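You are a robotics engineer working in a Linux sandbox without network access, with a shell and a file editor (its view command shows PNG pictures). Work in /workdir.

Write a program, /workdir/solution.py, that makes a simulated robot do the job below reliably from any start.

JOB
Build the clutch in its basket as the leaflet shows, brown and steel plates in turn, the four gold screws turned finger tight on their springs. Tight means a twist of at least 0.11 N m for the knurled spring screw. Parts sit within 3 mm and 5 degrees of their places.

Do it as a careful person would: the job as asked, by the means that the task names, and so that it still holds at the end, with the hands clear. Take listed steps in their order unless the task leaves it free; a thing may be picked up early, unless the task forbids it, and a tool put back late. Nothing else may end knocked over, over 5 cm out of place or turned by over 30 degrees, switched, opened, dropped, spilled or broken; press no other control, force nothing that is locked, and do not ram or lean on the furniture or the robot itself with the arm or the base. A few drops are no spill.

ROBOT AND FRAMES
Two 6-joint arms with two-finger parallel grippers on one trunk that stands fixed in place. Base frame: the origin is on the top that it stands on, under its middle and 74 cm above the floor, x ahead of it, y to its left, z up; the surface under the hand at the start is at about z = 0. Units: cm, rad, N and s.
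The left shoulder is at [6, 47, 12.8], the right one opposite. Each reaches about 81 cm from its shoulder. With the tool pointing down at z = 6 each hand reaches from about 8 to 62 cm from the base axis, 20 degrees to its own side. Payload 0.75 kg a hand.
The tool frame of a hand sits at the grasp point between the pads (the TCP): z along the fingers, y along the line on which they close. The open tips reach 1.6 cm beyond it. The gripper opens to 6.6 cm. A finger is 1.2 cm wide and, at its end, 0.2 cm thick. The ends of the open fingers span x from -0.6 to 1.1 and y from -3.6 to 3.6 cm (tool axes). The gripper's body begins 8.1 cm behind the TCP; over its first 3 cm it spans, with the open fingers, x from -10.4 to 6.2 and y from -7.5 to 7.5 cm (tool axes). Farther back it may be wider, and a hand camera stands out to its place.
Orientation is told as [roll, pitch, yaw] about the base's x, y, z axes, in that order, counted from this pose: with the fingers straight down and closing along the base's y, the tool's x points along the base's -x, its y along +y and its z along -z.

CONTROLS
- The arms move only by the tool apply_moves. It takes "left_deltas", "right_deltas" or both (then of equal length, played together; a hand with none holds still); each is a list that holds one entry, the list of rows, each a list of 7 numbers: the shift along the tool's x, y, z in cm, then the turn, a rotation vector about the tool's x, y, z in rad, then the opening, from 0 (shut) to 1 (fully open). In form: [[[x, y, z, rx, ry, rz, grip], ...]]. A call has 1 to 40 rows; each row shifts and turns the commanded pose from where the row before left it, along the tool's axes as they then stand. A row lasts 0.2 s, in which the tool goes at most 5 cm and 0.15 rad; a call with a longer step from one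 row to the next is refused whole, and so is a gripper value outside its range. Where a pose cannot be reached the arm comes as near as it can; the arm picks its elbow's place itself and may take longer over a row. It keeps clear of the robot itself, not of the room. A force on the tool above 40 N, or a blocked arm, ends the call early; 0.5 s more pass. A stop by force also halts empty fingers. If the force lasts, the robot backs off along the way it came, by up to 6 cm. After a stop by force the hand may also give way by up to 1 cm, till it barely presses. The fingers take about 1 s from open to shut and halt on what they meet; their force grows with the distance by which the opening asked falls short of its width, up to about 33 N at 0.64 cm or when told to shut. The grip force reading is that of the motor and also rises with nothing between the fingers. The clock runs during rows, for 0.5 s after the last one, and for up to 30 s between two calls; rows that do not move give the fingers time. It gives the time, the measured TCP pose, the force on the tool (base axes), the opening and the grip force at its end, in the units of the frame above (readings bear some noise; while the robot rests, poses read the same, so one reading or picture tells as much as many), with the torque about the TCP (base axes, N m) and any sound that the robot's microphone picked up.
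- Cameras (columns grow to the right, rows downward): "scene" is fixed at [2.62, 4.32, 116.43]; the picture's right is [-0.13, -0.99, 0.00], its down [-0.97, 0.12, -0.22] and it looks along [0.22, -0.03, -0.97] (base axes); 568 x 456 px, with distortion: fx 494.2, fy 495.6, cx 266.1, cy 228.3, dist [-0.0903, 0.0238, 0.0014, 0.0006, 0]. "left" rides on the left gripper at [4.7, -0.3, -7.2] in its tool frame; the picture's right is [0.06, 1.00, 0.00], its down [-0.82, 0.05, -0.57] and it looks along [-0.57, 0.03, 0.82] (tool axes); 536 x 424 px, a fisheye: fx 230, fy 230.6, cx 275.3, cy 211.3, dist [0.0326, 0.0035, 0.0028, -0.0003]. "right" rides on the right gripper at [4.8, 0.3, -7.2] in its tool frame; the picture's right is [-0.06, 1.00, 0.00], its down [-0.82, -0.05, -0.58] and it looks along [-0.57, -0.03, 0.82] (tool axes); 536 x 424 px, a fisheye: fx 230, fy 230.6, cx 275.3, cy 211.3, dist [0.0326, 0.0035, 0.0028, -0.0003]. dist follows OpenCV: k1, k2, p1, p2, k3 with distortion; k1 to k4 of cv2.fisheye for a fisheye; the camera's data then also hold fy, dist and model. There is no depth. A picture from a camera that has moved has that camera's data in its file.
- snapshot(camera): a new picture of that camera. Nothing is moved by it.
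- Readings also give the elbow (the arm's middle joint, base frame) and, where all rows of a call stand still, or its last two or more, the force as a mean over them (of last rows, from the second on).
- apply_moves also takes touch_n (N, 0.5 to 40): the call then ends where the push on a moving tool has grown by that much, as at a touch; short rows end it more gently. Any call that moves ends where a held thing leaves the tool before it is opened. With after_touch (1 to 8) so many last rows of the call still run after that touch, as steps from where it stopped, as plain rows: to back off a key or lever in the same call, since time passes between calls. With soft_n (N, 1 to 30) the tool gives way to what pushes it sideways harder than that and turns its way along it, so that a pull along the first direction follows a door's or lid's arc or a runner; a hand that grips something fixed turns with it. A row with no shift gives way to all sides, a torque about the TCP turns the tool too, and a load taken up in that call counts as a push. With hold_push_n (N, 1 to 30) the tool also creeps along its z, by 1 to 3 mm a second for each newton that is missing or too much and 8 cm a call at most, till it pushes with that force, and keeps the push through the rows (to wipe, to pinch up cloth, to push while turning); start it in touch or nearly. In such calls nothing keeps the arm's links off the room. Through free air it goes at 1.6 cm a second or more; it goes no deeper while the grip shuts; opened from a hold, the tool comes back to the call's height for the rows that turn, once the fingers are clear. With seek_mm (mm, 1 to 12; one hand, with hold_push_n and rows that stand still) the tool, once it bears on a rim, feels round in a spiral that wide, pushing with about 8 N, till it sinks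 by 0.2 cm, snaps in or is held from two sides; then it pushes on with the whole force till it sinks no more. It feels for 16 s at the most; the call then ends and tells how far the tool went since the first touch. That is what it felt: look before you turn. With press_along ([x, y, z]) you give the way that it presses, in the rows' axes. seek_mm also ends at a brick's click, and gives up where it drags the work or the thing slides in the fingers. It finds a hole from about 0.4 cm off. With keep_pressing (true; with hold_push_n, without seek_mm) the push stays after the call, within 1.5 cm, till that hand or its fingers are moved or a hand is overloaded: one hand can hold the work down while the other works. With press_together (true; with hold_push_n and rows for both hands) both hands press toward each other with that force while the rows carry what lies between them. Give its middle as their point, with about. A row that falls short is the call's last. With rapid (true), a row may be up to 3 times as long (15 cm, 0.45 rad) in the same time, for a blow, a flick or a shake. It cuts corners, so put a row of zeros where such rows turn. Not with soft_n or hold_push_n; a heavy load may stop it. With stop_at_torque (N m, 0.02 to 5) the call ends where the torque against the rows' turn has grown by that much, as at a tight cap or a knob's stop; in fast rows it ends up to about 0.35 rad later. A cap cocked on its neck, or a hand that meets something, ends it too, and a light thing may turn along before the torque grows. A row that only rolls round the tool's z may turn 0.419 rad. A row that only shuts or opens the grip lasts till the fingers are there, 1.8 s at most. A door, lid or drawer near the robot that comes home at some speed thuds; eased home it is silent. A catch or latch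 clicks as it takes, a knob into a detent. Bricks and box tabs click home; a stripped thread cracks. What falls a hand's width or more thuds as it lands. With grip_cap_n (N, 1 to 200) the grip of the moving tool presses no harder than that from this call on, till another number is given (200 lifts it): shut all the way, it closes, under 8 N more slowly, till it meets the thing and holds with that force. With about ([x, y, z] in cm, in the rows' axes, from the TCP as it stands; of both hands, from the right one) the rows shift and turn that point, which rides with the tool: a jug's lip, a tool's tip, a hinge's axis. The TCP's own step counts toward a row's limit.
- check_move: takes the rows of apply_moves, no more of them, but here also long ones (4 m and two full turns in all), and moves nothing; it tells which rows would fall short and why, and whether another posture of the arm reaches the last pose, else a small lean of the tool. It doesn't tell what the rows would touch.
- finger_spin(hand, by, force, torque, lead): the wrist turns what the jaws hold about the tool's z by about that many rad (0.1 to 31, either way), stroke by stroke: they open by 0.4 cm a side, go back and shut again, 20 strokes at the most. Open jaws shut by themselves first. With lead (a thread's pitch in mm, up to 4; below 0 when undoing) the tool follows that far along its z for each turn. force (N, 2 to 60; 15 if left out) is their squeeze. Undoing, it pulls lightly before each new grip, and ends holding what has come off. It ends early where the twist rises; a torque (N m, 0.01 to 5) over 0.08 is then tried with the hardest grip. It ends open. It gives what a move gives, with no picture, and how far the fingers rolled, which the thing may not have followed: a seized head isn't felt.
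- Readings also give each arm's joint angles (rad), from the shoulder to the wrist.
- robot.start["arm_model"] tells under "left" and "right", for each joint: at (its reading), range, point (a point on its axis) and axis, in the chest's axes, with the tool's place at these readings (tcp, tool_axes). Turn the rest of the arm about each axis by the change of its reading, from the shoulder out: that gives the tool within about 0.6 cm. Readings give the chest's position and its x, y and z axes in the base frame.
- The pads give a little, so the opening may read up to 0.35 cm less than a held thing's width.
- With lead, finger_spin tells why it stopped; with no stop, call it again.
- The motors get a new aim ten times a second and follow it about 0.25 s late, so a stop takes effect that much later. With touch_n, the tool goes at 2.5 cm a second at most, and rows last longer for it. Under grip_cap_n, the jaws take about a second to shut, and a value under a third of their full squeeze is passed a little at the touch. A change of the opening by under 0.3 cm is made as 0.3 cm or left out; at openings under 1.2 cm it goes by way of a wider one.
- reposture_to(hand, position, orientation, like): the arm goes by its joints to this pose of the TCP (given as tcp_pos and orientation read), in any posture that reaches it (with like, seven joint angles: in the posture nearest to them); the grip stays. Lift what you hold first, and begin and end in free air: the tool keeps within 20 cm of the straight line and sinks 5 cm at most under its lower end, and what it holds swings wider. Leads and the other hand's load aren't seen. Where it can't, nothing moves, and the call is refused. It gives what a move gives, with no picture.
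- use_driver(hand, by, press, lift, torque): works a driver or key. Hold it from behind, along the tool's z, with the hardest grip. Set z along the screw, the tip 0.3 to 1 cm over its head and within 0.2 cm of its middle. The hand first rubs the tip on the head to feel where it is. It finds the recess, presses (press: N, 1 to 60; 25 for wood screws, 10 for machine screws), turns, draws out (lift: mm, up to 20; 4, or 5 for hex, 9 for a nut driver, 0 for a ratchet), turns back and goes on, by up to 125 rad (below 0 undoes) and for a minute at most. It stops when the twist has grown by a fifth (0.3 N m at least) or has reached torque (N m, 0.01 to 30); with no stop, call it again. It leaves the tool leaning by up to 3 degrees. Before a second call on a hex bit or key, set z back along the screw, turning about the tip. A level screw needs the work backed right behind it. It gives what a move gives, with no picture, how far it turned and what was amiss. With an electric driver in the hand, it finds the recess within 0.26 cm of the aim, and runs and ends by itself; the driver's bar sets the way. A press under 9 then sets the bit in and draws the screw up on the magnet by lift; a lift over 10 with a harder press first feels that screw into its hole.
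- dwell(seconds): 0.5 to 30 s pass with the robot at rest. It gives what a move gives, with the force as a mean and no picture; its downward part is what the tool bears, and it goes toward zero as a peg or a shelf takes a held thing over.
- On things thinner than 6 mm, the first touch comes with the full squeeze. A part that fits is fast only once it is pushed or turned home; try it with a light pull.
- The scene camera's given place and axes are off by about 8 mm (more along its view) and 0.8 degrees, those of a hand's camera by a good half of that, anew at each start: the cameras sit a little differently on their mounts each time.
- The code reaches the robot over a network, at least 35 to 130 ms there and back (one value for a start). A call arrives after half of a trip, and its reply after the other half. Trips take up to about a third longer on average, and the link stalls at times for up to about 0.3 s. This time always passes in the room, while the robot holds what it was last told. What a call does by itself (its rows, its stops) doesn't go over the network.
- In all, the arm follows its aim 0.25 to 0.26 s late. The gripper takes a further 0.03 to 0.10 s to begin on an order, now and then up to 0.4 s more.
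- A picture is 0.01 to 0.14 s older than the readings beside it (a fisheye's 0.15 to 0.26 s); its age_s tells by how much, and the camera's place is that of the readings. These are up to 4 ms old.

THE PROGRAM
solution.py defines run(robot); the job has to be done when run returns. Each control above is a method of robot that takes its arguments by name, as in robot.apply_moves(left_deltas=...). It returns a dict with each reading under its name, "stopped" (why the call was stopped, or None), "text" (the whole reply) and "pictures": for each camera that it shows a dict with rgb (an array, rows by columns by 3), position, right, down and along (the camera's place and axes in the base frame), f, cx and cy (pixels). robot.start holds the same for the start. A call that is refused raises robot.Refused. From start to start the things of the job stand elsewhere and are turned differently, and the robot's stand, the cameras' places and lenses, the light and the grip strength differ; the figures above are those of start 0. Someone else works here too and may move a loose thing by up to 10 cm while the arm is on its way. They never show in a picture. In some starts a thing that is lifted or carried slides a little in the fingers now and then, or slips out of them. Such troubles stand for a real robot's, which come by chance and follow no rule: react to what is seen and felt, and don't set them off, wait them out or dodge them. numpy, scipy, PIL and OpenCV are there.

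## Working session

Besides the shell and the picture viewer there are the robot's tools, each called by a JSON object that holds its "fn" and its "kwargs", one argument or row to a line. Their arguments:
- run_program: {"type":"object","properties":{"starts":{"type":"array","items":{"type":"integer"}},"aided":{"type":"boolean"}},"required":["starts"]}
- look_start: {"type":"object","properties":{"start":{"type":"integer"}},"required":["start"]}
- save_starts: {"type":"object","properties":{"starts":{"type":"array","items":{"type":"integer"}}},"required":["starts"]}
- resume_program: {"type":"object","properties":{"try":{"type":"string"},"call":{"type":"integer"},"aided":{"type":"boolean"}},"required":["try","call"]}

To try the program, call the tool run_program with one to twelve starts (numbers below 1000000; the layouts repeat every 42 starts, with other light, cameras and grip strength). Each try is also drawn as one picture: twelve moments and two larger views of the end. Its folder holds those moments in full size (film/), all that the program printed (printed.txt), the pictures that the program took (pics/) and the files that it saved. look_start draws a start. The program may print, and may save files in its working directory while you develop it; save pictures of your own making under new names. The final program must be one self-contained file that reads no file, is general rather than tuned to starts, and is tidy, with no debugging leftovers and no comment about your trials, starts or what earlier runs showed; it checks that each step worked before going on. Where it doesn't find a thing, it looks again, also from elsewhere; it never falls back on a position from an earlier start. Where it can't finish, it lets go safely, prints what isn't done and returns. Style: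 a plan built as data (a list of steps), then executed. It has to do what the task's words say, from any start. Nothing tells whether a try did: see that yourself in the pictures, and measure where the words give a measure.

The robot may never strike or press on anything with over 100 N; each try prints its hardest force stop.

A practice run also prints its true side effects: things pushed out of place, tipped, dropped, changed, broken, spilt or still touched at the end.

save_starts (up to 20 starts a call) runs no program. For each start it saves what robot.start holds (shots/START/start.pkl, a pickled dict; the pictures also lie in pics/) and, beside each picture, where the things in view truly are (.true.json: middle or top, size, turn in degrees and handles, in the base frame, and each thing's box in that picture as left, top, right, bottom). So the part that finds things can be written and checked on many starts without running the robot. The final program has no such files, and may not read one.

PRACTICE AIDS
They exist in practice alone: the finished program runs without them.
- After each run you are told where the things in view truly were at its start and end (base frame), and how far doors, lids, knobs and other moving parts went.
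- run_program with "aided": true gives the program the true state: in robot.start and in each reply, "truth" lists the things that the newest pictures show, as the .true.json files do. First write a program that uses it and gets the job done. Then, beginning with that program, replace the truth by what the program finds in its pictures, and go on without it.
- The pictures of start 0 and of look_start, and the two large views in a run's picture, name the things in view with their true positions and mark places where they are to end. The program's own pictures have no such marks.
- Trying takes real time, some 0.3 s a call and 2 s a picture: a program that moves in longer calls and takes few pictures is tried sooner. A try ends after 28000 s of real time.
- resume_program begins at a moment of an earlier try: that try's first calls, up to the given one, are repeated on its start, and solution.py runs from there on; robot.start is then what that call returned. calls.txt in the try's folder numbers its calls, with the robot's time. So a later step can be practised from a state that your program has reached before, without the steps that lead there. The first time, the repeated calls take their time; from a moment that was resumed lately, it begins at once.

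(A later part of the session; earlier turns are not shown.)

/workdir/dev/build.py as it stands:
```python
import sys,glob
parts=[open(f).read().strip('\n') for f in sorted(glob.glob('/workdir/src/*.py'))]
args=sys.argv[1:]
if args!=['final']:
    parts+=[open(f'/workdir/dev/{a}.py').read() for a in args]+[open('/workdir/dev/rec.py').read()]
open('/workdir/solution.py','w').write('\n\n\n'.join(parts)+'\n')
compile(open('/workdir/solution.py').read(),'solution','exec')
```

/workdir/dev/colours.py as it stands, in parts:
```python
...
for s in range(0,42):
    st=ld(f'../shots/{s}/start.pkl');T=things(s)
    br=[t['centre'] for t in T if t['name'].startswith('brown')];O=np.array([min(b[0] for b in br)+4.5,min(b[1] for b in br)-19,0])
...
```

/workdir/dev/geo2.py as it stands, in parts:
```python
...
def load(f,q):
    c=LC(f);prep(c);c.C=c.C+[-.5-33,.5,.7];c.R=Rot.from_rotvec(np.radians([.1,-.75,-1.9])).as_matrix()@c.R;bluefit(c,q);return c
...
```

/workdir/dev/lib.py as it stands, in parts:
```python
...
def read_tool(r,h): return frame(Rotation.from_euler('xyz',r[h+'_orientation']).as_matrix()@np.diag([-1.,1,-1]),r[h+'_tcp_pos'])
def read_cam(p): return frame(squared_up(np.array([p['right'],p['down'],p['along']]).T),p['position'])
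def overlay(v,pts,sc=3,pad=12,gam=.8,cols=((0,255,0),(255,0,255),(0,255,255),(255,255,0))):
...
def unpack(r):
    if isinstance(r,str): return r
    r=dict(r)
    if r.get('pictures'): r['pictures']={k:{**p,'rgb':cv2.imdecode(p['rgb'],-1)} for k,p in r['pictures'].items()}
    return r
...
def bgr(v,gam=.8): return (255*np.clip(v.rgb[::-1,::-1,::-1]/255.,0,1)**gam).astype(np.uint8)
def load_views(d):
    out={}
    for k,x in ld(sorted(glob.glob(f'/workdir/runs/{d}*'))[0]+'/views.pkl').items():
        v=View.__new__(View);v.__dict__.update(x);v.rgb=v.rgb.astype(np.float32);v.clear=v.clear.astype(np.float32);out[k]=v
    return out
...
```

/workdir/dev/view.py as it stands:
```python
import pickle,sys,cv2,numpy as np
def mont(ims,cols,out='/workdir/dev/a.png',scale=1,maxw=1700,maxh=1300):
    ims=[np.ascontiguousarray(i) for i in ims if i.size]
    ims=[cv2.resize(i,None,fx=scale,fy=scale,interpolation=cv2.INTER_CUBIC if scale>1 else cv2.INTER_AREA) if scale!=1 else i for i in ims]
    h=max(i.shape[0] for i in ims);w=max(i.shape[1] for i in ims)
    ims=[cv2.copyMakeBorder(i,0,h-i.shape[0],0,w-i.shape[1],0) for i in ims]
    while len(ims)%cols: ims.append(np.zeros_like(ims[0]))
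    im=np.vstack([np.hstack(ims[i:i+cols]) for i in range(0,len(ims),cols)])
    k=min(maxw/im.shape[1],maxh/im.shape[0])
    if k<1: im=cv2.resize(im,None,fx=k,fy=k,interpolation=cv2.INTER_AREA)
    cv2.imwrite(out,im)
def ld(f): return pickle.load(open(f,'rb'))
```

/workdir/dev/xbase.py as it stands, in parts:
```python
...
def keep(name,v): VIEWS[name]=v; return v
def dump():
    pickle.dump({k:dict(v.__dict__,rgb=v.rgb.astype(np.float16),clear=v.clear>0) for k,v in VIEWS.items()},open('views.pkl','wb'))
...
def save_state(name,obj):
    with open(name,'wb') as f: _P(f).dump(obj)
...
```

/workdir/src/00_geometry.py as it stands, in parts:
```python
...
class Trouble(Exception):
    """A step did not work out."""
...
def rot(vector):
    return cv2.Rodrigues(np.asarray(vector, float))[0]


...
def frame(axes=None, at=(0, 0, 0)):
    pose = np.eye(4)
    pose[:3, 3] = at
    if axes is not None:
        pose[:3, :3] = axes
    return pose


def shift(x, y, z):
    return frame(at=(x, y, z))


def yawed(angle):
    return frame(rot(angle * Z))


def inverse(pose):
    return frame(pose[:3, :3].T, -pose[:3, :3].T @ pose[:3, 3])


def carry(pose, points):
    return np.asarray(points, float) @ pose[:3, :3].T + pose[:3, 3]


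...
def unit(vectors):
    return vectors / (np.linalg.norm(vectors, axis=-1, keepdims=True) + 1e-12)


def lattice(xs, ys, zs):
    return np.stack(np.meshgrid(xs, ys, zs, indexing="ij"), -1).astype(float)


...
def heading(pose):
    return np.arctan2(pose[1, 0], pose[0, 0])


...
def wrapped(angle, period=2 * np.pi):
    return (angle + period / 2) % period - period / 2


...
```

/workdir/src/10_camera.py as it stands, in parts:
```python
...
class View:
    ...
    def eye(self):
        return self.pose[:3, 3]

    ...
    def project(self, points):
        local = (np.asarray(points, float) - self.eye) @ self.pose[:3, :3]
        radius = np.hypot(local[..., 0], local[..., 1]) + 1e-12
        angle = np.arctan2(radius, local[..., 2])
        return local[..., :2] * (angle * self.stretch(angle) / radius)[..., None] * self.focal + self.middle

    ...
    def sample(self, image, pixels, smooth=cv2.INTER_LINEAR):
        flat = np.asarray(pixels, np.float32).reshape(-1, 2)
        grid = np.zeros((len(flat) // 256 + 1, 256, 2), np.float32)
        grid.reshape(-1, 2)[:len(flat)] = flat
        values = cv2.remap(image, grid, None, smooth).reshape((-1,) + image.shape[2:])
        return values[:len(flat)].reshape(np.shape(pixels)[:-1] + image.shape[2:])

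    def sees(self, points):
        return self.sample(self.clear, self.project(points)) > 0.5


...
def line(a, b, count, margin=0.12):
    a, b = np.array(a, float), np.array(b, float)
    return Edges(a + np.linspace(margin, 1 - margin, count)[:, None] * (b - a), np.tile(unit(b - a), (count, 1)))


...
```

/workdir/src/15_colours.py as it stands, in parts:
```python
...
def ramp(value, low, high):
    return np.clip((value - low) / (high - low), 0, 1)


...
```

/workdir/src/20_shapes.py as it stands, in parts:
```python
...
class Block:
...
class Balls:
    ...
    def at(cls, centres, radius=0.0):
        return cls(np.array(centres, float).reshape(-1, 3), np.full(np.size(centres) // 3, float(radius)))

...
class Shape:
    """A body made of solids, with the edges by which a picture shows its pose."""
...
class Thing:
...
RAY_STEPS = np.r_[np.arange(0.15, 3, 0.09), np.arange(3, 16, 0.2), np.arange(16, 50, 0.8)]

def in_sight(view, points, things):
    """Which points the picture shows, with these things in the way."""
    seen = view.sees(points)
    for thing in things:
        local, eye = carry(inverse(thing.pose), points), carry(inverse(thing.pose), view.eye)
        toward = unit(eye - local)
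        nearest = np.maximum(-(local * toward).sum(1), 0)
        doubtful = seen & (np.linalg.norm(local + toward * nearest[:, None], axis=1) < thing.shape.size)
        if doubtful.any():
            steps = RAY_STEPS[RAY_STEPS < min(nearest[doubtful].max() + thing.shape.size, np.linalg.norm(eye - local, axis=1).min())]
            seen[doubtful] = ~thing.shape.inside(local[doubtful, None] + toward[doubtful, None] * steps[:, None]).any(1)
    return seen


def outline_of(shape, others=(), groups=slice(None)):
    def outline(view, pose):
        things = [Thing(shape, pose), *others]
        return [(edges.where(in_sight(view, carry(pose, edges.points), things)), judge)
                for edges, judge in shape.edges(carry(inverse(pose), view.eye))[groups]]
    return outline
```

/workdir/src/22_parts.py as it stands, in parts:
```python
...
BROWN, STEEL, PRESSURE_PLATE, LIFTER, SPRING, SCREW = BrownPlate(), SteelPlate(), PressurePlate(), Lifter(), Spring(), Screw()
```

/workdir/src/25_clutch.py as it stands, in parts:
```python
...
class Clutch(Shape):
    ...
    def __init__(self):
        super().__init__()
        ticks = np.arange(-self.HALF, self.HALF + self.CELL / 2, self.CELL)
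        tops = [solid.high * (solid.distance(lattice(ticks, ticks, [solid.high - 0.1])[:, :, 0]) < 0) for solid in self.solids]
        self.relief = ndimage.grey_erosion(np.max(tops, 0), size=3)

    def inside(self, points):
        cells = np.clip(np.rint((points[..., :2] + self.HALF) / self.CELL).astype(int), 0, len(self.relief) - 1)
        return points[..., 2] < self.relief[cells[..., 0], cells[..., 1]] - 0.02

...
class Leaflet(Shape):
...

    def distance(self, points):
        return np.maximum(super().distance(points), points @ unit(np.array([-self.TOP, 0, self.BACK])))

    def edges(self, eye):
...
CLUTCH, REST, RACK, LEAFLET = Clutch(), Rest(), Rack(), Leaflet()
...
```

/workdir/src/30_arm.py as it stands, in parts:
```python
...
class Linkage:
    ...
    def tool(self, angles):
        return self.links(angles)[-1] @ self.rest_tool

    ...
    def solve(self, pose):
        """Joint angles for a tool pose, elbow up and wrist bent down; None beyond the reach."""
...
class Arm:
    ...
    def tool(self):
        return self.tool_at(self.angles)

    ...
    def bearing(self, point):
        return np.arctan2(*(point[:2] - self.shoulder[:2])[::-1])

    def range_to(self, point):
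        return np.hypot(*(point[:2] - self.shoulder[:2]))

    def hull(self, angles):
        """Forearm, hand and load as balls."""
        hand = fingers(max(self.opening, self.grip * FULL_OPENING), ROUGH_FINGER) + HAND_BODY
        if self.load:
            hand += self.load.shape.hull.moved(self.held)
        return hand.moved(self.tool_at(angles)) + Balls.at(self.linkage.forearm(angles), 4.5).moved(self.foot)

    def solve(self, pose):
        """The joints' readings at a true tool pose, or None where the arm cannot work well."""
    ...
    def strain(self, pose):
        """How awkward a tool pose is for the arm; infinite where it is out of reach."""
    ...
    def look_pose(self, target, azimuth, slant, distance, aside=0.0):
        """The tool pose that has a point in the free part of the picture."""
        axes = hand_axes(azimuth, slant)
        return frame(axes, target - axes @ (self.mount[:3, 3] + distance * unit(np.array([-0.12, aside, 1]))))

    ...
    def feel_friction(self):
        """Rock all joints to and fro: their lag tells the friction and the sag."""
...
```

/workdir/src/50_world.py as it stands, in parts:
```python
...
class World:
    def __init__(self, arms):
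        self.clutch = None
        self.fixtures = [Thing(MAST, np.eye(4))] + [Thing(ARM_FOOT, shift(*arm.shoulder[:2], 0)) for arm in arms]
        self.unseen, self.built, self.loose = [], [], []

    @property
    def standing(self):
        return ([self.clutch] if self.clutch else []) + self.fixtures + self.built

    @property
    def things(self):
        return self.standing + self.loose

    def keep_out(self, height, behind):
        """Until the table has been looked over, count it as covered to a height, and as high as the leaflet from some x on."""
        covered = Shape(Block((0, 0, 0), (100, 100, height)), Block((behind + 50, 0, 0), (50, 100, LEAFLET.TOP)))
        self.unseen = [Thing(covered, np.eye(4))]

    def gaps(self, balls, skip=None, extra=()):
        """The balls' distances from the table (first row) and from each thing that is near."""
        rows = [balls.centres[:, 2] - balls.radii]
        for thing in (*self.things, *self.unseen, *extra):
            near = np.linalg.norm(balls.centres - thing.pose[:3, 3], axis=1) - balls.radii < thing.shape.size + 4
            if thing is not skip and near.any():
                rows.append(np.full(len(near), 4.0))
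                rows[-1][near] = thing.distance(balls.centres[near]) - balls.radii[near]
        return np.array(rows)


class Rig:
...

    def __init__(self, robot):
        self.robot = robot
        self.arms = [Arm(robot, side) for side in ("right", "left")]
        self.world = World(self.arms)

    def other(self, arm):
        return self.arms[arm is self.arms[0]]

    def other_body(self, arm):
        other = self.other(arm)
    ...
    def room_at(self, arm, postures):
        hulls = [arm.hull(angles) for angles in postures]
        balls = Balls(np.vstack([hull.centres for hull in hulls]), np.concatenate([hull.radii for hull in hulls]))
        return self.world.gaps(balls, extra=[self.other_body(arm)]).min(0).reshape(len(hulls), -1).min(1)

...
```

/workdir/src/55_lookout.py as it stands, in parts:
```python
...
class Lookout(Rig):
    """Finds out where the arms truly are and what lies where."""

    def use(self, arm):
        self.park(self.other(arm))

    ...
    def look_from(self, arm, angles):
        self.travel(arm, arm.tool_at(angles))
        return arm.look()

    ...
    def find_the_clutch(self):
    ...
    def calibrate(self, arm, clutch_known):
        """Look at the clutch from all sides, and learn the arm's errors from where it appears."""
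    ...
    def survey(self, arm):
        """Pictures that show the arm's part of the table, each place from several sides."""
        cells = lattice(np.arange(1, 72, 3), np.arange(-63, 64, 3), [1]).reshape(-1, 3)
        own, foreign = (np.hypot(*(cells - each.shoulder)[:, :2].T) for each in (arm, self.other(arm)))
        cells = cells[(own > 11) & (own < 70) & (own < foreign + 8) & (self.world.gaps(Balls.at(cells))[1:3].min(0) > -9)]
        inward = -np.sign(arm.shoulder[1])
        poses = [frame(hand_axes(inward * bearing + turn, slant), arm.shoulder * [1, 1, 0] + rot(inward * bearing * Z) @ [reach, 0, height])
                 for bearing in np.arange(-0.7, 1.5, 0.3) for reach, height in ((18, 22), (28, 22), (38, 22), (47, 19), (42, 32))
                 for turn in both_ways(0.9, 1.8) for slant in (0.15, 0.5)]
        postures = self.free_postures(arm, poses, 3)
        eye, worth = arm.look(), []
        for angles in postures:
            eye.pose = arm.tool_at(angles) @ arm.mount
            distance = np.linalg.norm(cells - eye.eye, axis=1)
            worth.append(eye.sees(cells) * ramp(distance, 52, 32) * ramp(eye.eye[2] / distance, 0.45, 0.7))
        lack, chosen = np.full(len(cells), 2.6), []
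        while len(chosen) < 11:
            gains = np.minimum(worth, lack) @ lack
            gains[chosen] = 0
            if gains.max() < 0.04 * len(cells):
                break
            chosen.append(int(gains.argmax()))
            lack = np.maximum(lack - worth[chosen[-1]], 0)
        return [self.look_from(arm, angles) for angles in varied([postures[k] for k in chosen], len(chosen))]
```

```bash
cd /workdir/dev; python - <<'E'
from lib import *
V=load_views('018');mont([bgr(v) for v in V.values()],6,maxw=1800)
g=lattice(np.arange(75,-2,-.15),np.arange(65,-65,-.15),[1.2])[:,:,0]
num=0;den=1e-6
for v in V.values():
    d=np.linalg.norm(g-v.eye,axis=2);px=v.project(g);w=v.sample(v.clear,px)*ramp(v.eye[2]/d,.4,.7)*(30/d)**4
    num=num+w[...,None]*v.sample(v.rgb,px);den=den+w
im=num/den[...,None];cv2.imwrite('b.png',cv2.resize(np.clip(im[:,:,::-1]*1.2,0,255).astype(np.uint8),None,fx=1.7,fy=1.7))
E
```

```text
(no output)
```

View /workdir/dev/a.png

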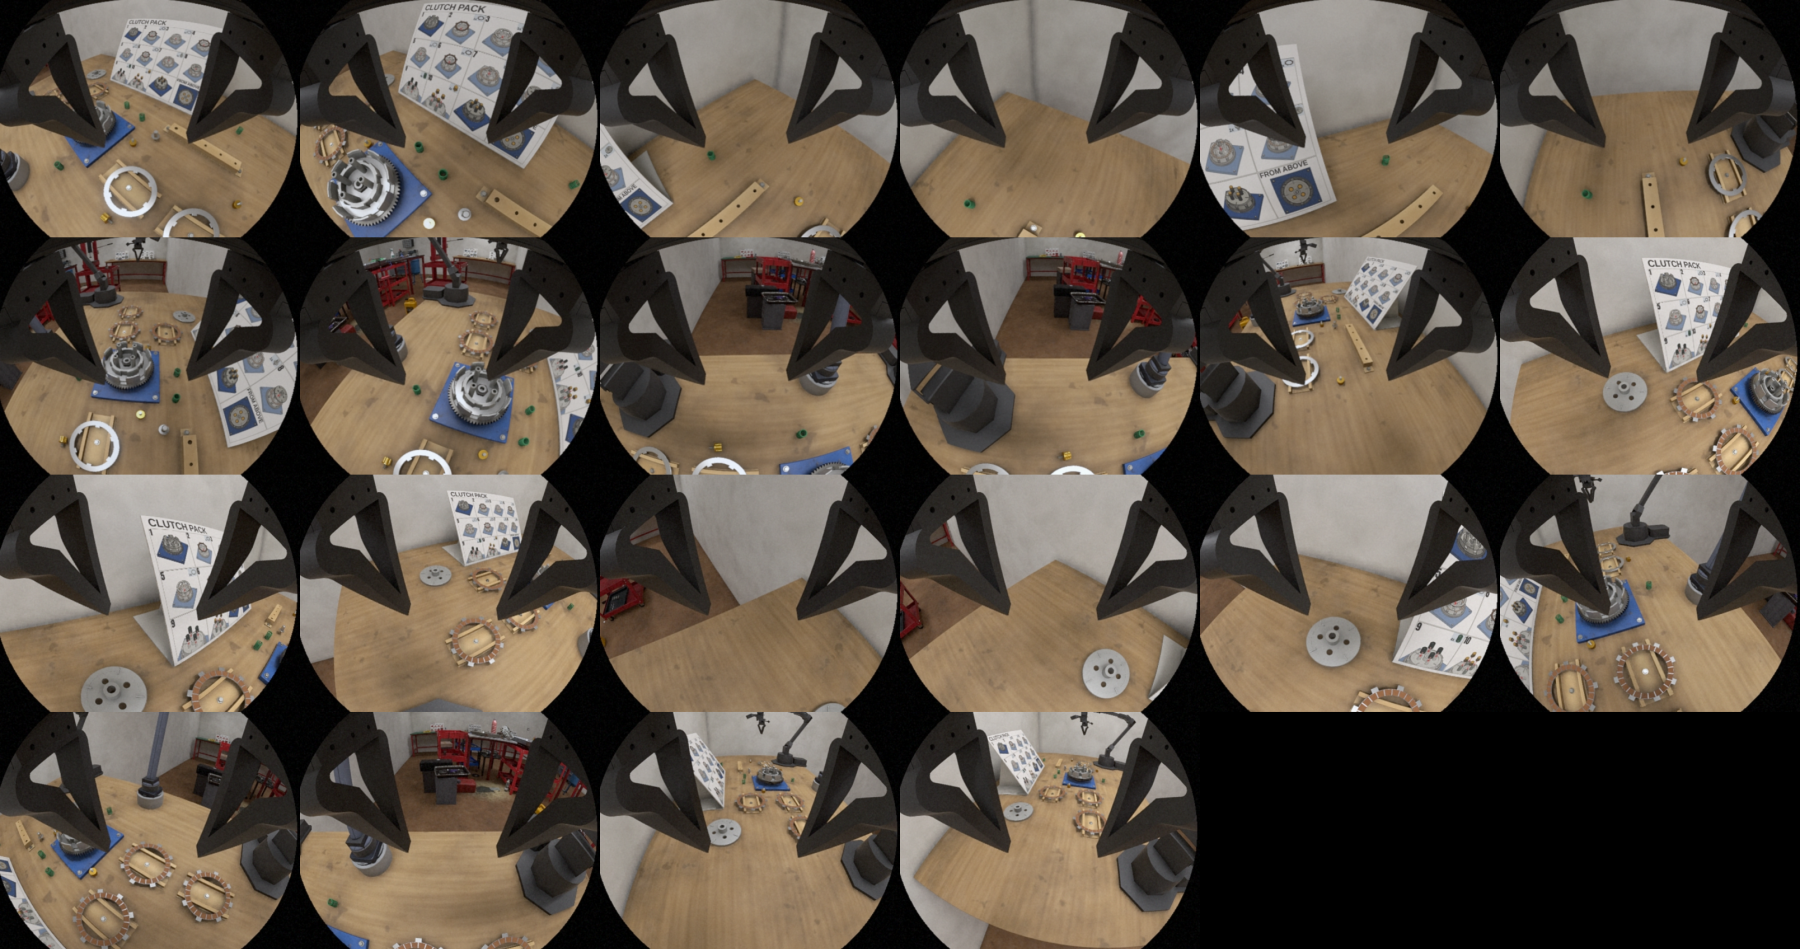

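View /workdir/dev/b.png

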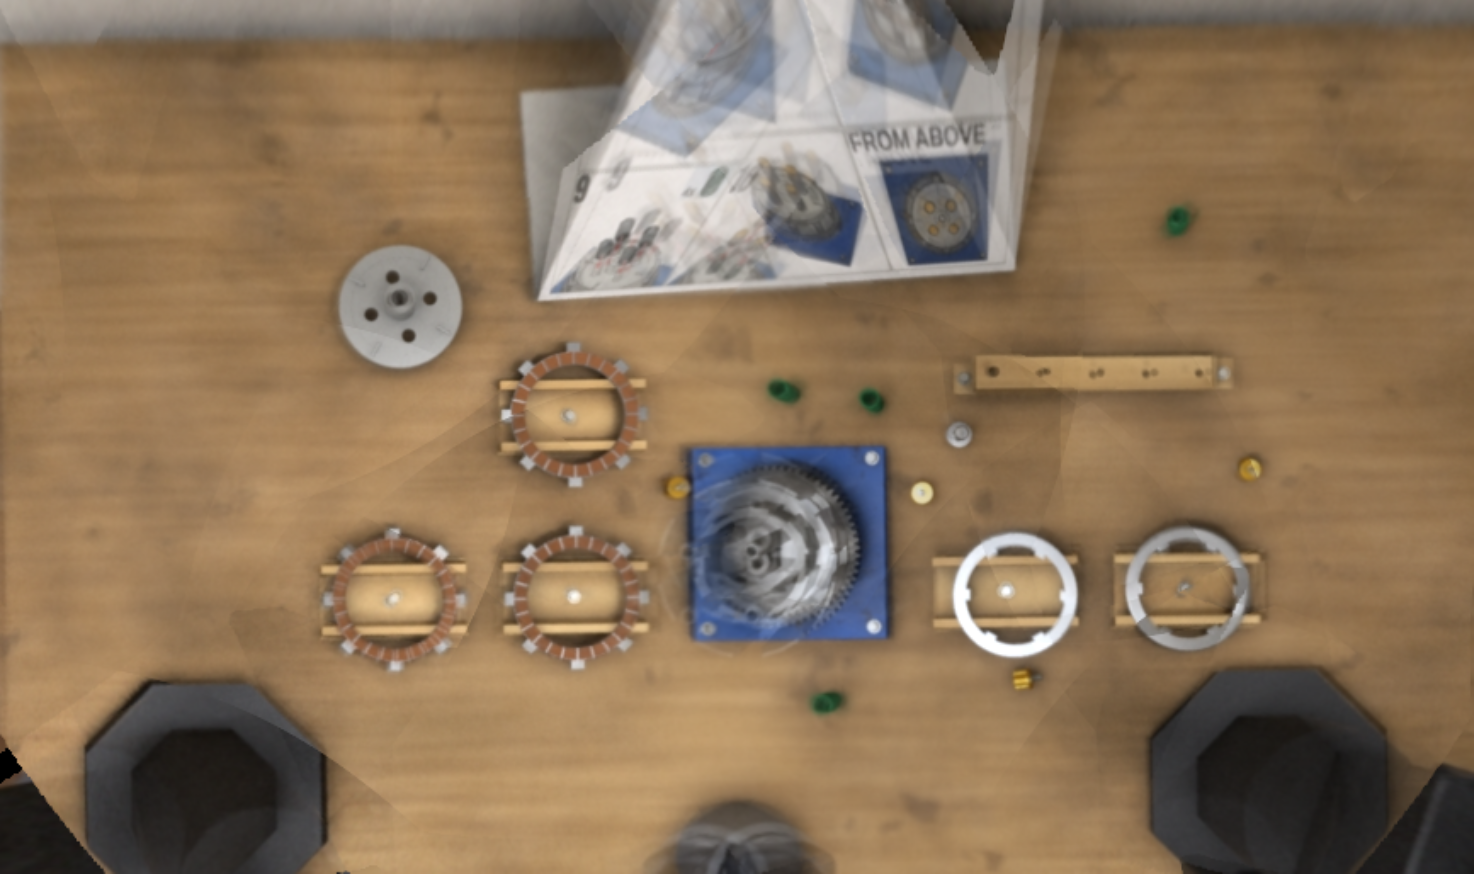

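```bash
cd /workdir/dev; python - <<'E'
from lib import *
V=load_views('018')
print([np.round(v.tool[:3,3]).tolist() for v in V.values()])
g=lattice(np.arange(100,-30,-.25),np.arange(110,-110,-.25),[0])[:,:,0]
num=0;den=1e-6
for v in V.values():
    d=np.linalg.norm(g-v.eye,axis=2);px=v.project(g);w=v.sample(v.clear,px)*ramp(v.eye[2]/d,.2,.7)*(30/d)**4
    num=num+w[...,None]*v.sample(v.rgb,px);den=den+w
im=np.clip((num/den[...,None])[:,:,::-1]*1.2,0,255).astype(np.uint8).copy()
for x in range(-20,100,20): cv2.line(im,(0,(100-x)*4),(880,(100-x)*4),(0,255,0));cv2.putText(im,str(x),(2,(100-x)*4),0,.4,(0,255,255))
for y in range(-100,110,20): cv2.line(im,((110-y)*4,0),((110-y)*4,520),(0,255,0));cv2.putText(im,str(y),((110-y)*4,12),0,.4,(0,255,255))
cv2.imwrite('b.png',im)
# scene-camera charts of all layouts
ims=[]
for s in range(42):
    p=ld(f'../shots/{s}/start.pkl')['pictures']['scene'];R=np.array([p['right'],p['down'],p['along']]);g=lattice(np.arange(100,-30,-1.),np.arange(110,-110,-1.),[0])[:,:,0]
    l=(g-p['position'])@R.T;u=l[...,:2]/np.maximum(l[...,2:],1e-3);r2=np.minimum((u**2).sum(-1,keepdims=True),1);k=p['dist'];u=u*(1+k[0]*r2+k[1]*r2*r2)*p['f']+[p['cx'],p['cy']]
    im=cv2.remap(p['rgb'][:,:,::-1].copy(),u.astype(np.float32),None,1);cv2.rectangle(im,(110-70,100-75),(110+70,100),(0,255,0));cv2.putText(im,str(s),(2,12),0,.4,(0,255,255));ims.append(im)
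mont(ims,7)
E
```

```text
[[25.0, -27.0, 22.0], [39.0, -14.0, 18.0], [43.0, -40.0, 23.0], [44.0, -51.0, 22.0], [47.0, -24.0, 19.0], [43.0, -40.0, 22.0], [33.0, -20.0, 22.0], [23.0, -13.0, 22.0], [11.0, -20.0, 22.0], [9.0, -29.0, 22.0], [32.0, -58.0, 22.0], [37.0, 29.0, 23.0], [45.0, 25.0, 19.0], [20.0, 39.0, 22.0], [42.0, 51.0, 22.0], [41.0, 40.0, 22.0], [45.0, 25.0, 19.0], [21.0, 14.0, 22.0], [30.0, 20.0, 22.0], [9.0, 20.0, 22.0], [42.0, 51.0, 22.0], [30.0, 58.0, 23.0]]
```

View /workdir/dev/a.png

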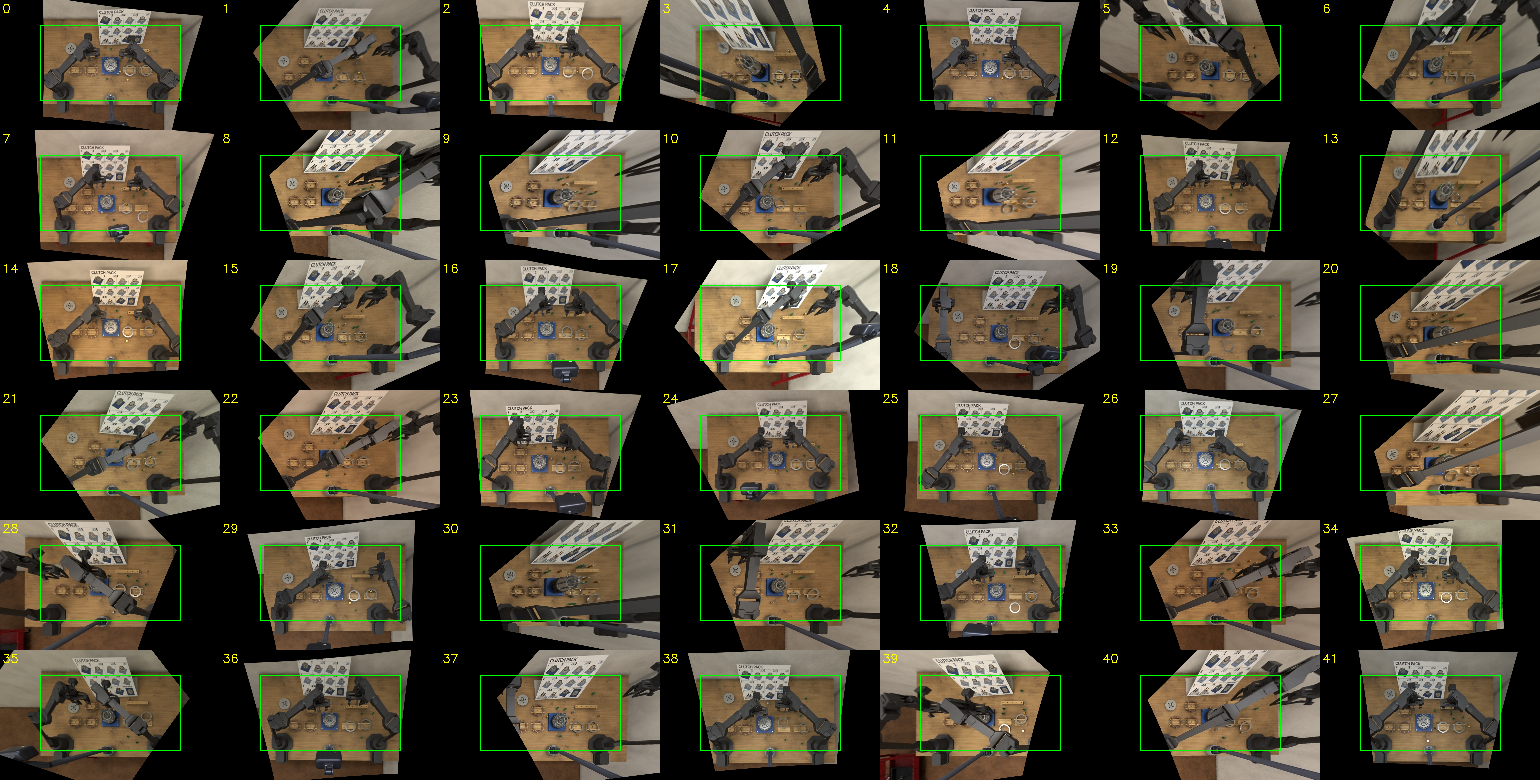

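View /workdir/dev/b.png

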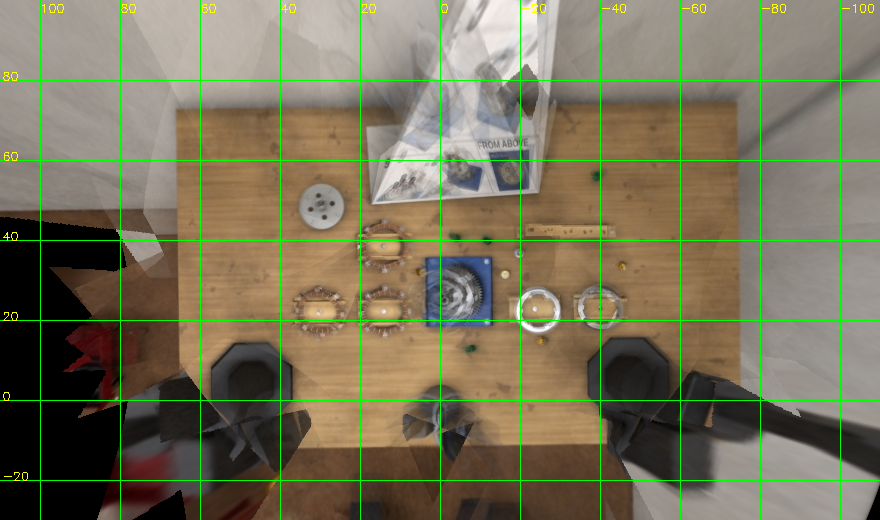

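```bash
cd /workdir; python - <<'E'
s=open('src/20_shapes.py').read()
old=s[s.index("def in_sight"):s.index("def outline_of")]
s=s.replace(old,'''def unhidden(eye, points, things):
    """Which points none of the things hides from eye."""
    seen = np.ones(len(points), bool)
    for thing in things:
        local, start = carry(inverse(thing.pose), points), carry(inverse(thing.pose), eye)
        toward = unit(start - local)
        nearest = np.maximum(-(local * toward).sum(1), 0)
        doubtful = seen & (np.linalg.norm(local + toward * nearest[:, None], axis=1) < thing.shape.size)
        if doubtful.any():
            steps = RAY_STEPS[RAY_STEPS < min(nearest[doubtful].max() + thing.shape.size, np.linalg.norm(start - local, axis=1).min())]
            seen[doubtful] = ~thing.shape.inside(local[doubtful, None] + toward[doubtful, None] * steps[:, None]).any(1)
    return seen


def in_sight(view, points, things):
    return view.sees(points) & unhidden(view.eye, points, things)


''')
s=s.replace('''    def distance(self, points):
        return self.shape.distance(carry(inverse(self.pose), points))
''','''    @property
    def rims(self):
        return carry(self.pose, self.shape.hull.centres)

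    def distance(self, points):
        return self.shape.distance(carry(inverse(self.pose), points))
''')
open('src/20_shapes.py','w').write(s)
s=open('src/25_clutch.py').read()
s+='''OFF_LIMITS = Shape(Block((130, 0, 0), (50, 200, 200)), *(Block((0, y, 0), (200, 50, 200)) for y in (-123, 123)))
'''
open('src/25_clutch.py','w').write(s)
s=open('src/50_world.py').read()
s=s.replace("        self.unseen, self.built, self.loose = [], [], []","        self.forbidden, self.built, self.loose = [], [], []")
s=s.replace("self.unseen = [Thing(covered, np.eye(4))]","self.forbidden = [Thing(OFF_LIMITS, np.eye(4)), Thing(covered, np.eye(4))]")
s=s.replace("*self.unseen","*self.forbidden")
s=s.replace('''    def keep_out(''','''    def besides(self, thing):
        return [other for other in self.things if other is not thing]

    def keep_out(''')
open('src/50_world.py','w').write(s)
s=open('src/55_lookout.py').read()
s=s.replace(" & (self.world.gaps(Balls.at(cells))[1:3].min(0) > -9)","")
s+='''
    def close_views(self, thing, arm=None, count=2):
        """Pictures of a thing from close by and from different sides."""
        arm = arm or min(self.arms, key=lambda arm: arm.range_to(thing.core))
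        self.use(arm)
        near = 17 if isinstance(thing.shape, SmallPart) else 23
        options = []
        for turn, slant, farther in lattice(np.linspace(-np.pi, np.pi, 12, endpoint=False), (0.15, 0.4, 0.65, 0.9), (0, 4, 9)).reshape(-1, 3):
            pose = arm.look_pose(thing.core, arm.bearing(thing.core) + turn, slant, near + farther)
            cost = arm.strain(pose) + 0.2 * farther + 2 * abs(slant - 0.4) + 0.2 * abs(turn) + self.noise()
            if np.isfinite(cost):
                options.append((cost, arm.solve(pose), (pose @ arm.mount)[:3, 3]))
        rooms = self.room_at(arm, [angles for _, angles, _ in options]) if options else []
        options = [(cost + 6 * np.mean(~unhidden(eye, thing.rims, self.world.besides(thing))), angles, unit(eye - thing.core))
                   for (cost, angles, eye), room in zip(options, rooms) if room > 2.5]
        views = []
        while options and len(views) < count:
            _, angles, side = min(options, key=lambda option: option[0])
            views.append(self.look_from(arm, angles))
            options = [(cost + 12 * max(0, 0.6 - np.linalg.norm(other - side)), later, other) for cost, later, other in options if later is not angles]
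        if not views:
            raise Trouble(f"the {thing.shape.name} cannot be looked at")
        return views
'''
s=s.replace('''    def use(self, arm):''','''    def __init__(self, robot):
        super().__init__(robot)
        self.dice, self.setbacks = np.random.default_rng(0), 0

    def noise(self):
        """Added to costs, so that after a setback another way is tried."""
        return 0.7 * min(self.setbacks, 4) * self.dice.random()

    def use(self, arm):''')
open('src/55_lookout.py','w').write(s)
E
cat > dev/xexp.py <<'E'
KIND={'brown':BROWN,'steel':STEEL,'press':PRESSURE_PLATE,'clutc':LIFTER,'green':SPRING,'knurl':SCREW}
HEIGHT={BROWN:.3,STEEL:.2,PRESSURE_PLATE:2.6,LIFTER:3.4,SPRING:2.4,SCREW:.25}
def truths(kind,T=None): return [t for t in (T or REC.truth) if KIND.get(t['name'][:5]) is kind]
def tpose(t,W):
    k=KIND[t['name'][:5]];c=np.array(t['centre'],float)
    R=rot(np.radians(t['yaw'])*Z)@rot(np.radians(t['tilt'])*X)
    return W@frame(R,c)@shift(0,0,-HEIGHT[k]/2)
def six(d): return f"{d[:3]*10} mm {np.degrees(d[3:])} deg"
E
cat > dev/xs.py <<'E'
def run(robot):
    L=Lookout(robot);out={}
    for a in L.arms: a.feel_friction()
    L.find_the_clutch()
    arms=sorted(L.arms,key=lambda a:a.range_to(L.world.clutch.pose[:3,3]))
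    for k,a in enumerate(arms):
        L.use(a);n=len(REC.log);L.calibrate(a,k>0)
        for j,v in enumerate(L.survey(a)): keep(f'{a.side}{j}',v).truth=REC.truth
    dump();save_state('end.pkl',L)
    import json;T={}
    for c in['scene','left','right']:
        for t in json.load(open(f'/workdir/shots/{START(robot)}/pics/000_{c}.true.json'))['things']: T[t['name'],tuple(t['centre'])]=t
    T=list(T.values())
    br=[t['centre'] for t in T if 'brown' in t['name']];c=L.world.clutch.pose;c=c@yawed(wrapped(heading(c),np.pi/2)-heading(c))
    W=c@shift(-min(t[0] for t in br)-4.5,19-min(t[1] for t in br),0)
    lf=[t for t in T if t['name']=='leaflet'][0]
    L.world.forbidden=L.world.forbidden[:1];L.world.fixtures.append(Thing(LEAFLET,W@shift(*lf['centre'][:2],0)@yawed(wrapped(np.radians(lf['yaw']),np.pi/2))@shift(-9.65,0,0)))
    L.world.loose=[Thing(KIND[t['name'][:5]],tpose(t,W)) for t in T if t['name'][:5] in KIND]
    for k,t in enumerate(sorted(L.world.loose,key=lambda t:t.pose[1,3])):
        if t.shape in(STEEL,SCREW,LIFTER) or k%3==0:
            for j,v in enumerate(L.close_views(t)): keep(f'close{k}_{t.shape.name}_{j}',v).guess=t.pose;v.truth=REC.truth
    dump();save_state('end.pkl',L)
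def START(robot):
    import os;return int(os.getcwd().split('start')[-1].split('/')[0])%42
E
python dev/build.py xbase xexp xs
```

```text
(no output)
```

{"fn": "run_program", "kwargs": {
  "starts": [7,19,30],
  "aided": true
}}

```text
start 7: the program ran to its end; ended at 237 s after 122 calls; force stops 0; side effects: none; picture: runs/019_start7/film.png
truly, at the start (base frame, cm): brown friction plate middle [23.5, 24.0, 1.5], turned -90.0 degrees; steel clutch plate middle [23.1, -14.7, 1.4], turned -90.0 degrees; brown friction plate middle [23.5, 40.0, 1.5], turned -90.0 degrees; steel clutch plate middle [14.7, -31.7, 0.3], turned -86.0 degrees; brown friction plate middle [39.5, 24.0, 1.5], turned -90.0 degrees; clutch lifter middle [19.0, 9.7, 1.7], turned -174.0 degrees; pressure plate middle [49.5, 42.3, 1.3], turned 68.0 degrees; green clutch spring middle [37.0, -32.2, 1.2], turned 84.0 degrees; green clutch spring middle [43.6, -1.8, 1.2], turned 155.0 degrees; green clutch spring middle [35.0, -22.0, 1.2], turned -103.0 degrees; green clutch spring middle [11.4, -2.4, 1.2], turned 34.0 degrees; knurled spring screw middle [40.3, -34.2, 1.4], turned 119.0 degrees; knurled spring screw middle [26.4, -38.0, 1.2], turned 4.0 degrees; knurled spring screw middle [37.3, 1.8, 1.3], turned 147.0 degrees; knurled spring screw middle [26.4, -15.2, 2.2], turned 94.0 degrees; leaflet middle [60.2, 7.5, 13.3], turned -91.0 degrees
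truly, at the end (base frame, cm): brown friction plate middle [23.5, 24.0, 1.5], turned -90.0 degrees; steel clutch plate middle [23.1, -14.7, 1.4], turned -90.0 degrees; brown friction plate middle [23.5, 40.0, 1.5], turned -90.0 degrees; steel clutch plate middle [14.7, -31.7, 0.3], turned -86.0 degrees; brown friction plate middle [39.5, 24.0, 1.5], turned -90.0 degrees; clutch lifter middle [19.0, 9.7, 1.7], turned -174.0 degrees; pressure plate middle [49.5, 42.3, 1.3], turned 68.0 degrees; green clutch spring middle [37.0, -32.2, 1.2], turned 84.0 degrees; green clutch spring middle [43.6, -1.8, 1.2], turned 155.0 degrees; green clutch spring middle [35.0, -22.0, 1.2], turned -103.0 degrees; green clutch spring middle [11.4, -2.4, 1.2], turned 34.0 degrees; knurled spring screw middle [40.3, -34.2, 1.4], turned 119.0 degrees; knurled spring screw middle [26.4, -38.0, 1.2], turned 4.0 degrees; knurled spring screw middle [37.3, 1.8, 1.3], turned 147.0 degrees; knurled spring screw middle [26.4, -15.2, 2.2], turned 94.0 degrees; leaflet middle [60.2, 7.5, 13.3], turned -91.0 degrees
calls 122 pics 56 cpu 10

start 19: the program crashed; ended at 161 s after 88 calls; force stops 0; side effects: none; picture: runs/019_start19/film.png
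truly, at the start (base frame, cm): brown friction plate middle [28.5, 9.0, 1.5], turned -90.0 degrees; steel clutch plate middle [14.5, -17.7, 0.1], turned -121.0 degrees; brown friction plate middle [28.5, 25.0, 1.5], turned -90.0 degrees; steel clutch plate middle [30.0, -43.8, 1.4], turned -87.0 degrees; brown friction plate middle [44.5, 9.0, 1.5], turned -90.0 degrees; clutch lifter middle [44.1, -58.9, 1.7], turned 73.0 degrees; pressure plate middle [48.9, 36.2, 1.3], turned 66.0 degrees; green clutch spring middle [49.8, -7.4, 1.2], turned 3.0 degrees; green clutch spring middle [52.4, -16.1, 1.2], turned -167.0 degrees; green clutch spring middle [38.9, -40.4, 1.2], turned 147.0 degrees; green clutch spring middle [48.3, -2.5, 1.2], turned -53.0 degrees; knurled spring screw middle [38.9, -16.8, 2.1], turned -81.0 degrees; knurled spring screw middle [25.4, -21.0, 1.0], turned -164.0 degrees; knurled spring screw middle [44.3, -35.3, 1.2], turned -38.0 degrees; knurled spring screw middle [27.0, -44.7, 1.3], turned -13.0 degrees
truly, at the end (base frame, cm): brown friction plate middle [28.5, 9.0, 1.5], turned -90.0 degrees; steel clutch plate middle [14.5, -17.7, 0.1], turned -121.0 degrees; brown friction plate middle [28.5, 25.0, 1.5], turned -90.0 degrees; steel clutch plate middle [30.0, -43.8, 1.4], turned -87.0 degrees; brown friction plate middle [44.5, 9.0, 1.5], turned -90.0 degrees; clutch lifter middle [44.1, -58.9, 1.7], turned 73.0 degrees; pressure plate middle [48.9, 36.2, 1.3], turned 66.0 degrees; green clutch spring middle [49.8, -7.4, 1.2], turned 3.0 degrees; green clutch spring middle [52.4, -16.1, 1.2], turned -167.0 degrees; green clutch spring middle [38.9, -40.4, 1.2], turned 147.0 degrees; green clutch spring middle [48.3, -2.5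, 1.2], turned -53.0 degrees; knurled spring screw middle [38.9, -16.8, 2.1], turned -81.0 degrees; knurled spring screw middle [25.4, -21.0, 1.0], turned -164.0 degrees; knurled spring screw middle [44.3, -35.3, 1.2], turned -38.0 degrees; knurled spring screw middle [27.0, -44.7, 1.3], turned -13.0 degrees
calls 88 pics 40 cpu 7
Traceback (most recent call last):
  File "solution.py", line 1448, in run
    try: _run(r)
         ~~~~^^^
  File "solution.py", line 1410, in run
    lf=[t for t in T if t['name']=='leaflet'][0]
       ~~~~~~~~~~~~~~~~~~~~~~~~~~~~~~~~~~~~~~^^^
IndexError: list index out of range

start 30: the program ran to its end; ended at 257 s after 126 calls; force stops 0; side effects: none; picture: runs/019_start30/film.png
truly, at the start (base frame, cm): brown friction plate middle [28.5, 19.0, 1.5], turned -90.0 degrees; steel clutch plate middle [28.5, -19.0, 1.4], turned -90.0 degrees; brown friction plate middle [28.5, 35.0, 1.5], turned -90.0 degrees; steel clutch plate middle [21.7, -37.8, 0.9], turned -94.0 degrees; brown friction plate middle [44.5, 19.0, 1.5], turned -90.0 degrees; clutch lifter middle [53.0, -28.3, 1.0], turned -147.0 degrees; pressure plate middle [44.0, 43.5, 1.3], turned -154.0 degrees; green clutch spring middle [52.6, -23.2, 1.2], turned -62.0 degrees; green clutch spring middle [16.4, -16.0, 1.2], turned 20.0 degrees; green clutch spring middle [37.0, -26.7, 1.2], turned 125.0 degrees; green clutch spring middle [46.9, 8.1, 1.2], turned 3.0 degrees; knurled spring screw middle [48.0, -5.2, 1.2], turned -122.0 degrees; knurled spring screw middle [38.3, -40.8, 1.2], turned -41.0 degrees; knurled spring screw middle [53.2, -34.6, 1.2], turned -87.0 degrees; knurled spring screw middle [41.6, -30.0, 1.2], turned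 162.0 degrees; leaflet middle [65.4, 2.2, 13.3], turned -89.0 degrees
truly, at the end (base frame, cm): brown friction plate middle [28.5, 19.0, 1.5], turned -90.0 degrees; steel clutch plate middle [28.5, -19.0, 1.4], turned -90.0 degrees; brown friction plate middle [28.5, 35.0, 1.5], turned -90.0 degrees; steel clutch plate middle [21.7, -37.8, 0.9], turned -94.0 degrees; brown friction plate middle [44.5, 19.0, 1.5], turned -90.0 degrees; clutch lifter middle [53.0, -28.3, 1.0], turned -147.0 degrees; pressure plate middle [44.0, 43.5, 1.3], turned -154.0 degrees; green clutch spring middle [52.6, -23.2, 1.2], turned -62.0 degrees; green clutch spring middle [16.4, -16.0, 1.2], turned 20.0 degrees; green clutch spring middle [37.0, -26.7, 1.2], turned 125.0 degrees; green clutch spring middle [46.9, 8.1, 1.2], turned 3.0 degrees; knurled spring screw middle [48.0, -5.2, 1.2], turned -122.0 degrees; knurled spring screw middle [38.3, -40.8, 1.2], turned -41.0 degrees; knurled spring screw middle [53.2, -34.6, 1.2], turned -87.0 degrees; knurled spring screw middle [41.6, -30.0, 1.2], turned 162.0 degrees; leaflet middle [65.4, 2.2, 13.3], turned -89.0 degrees
calls 126 pics 58 cpu 10
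```

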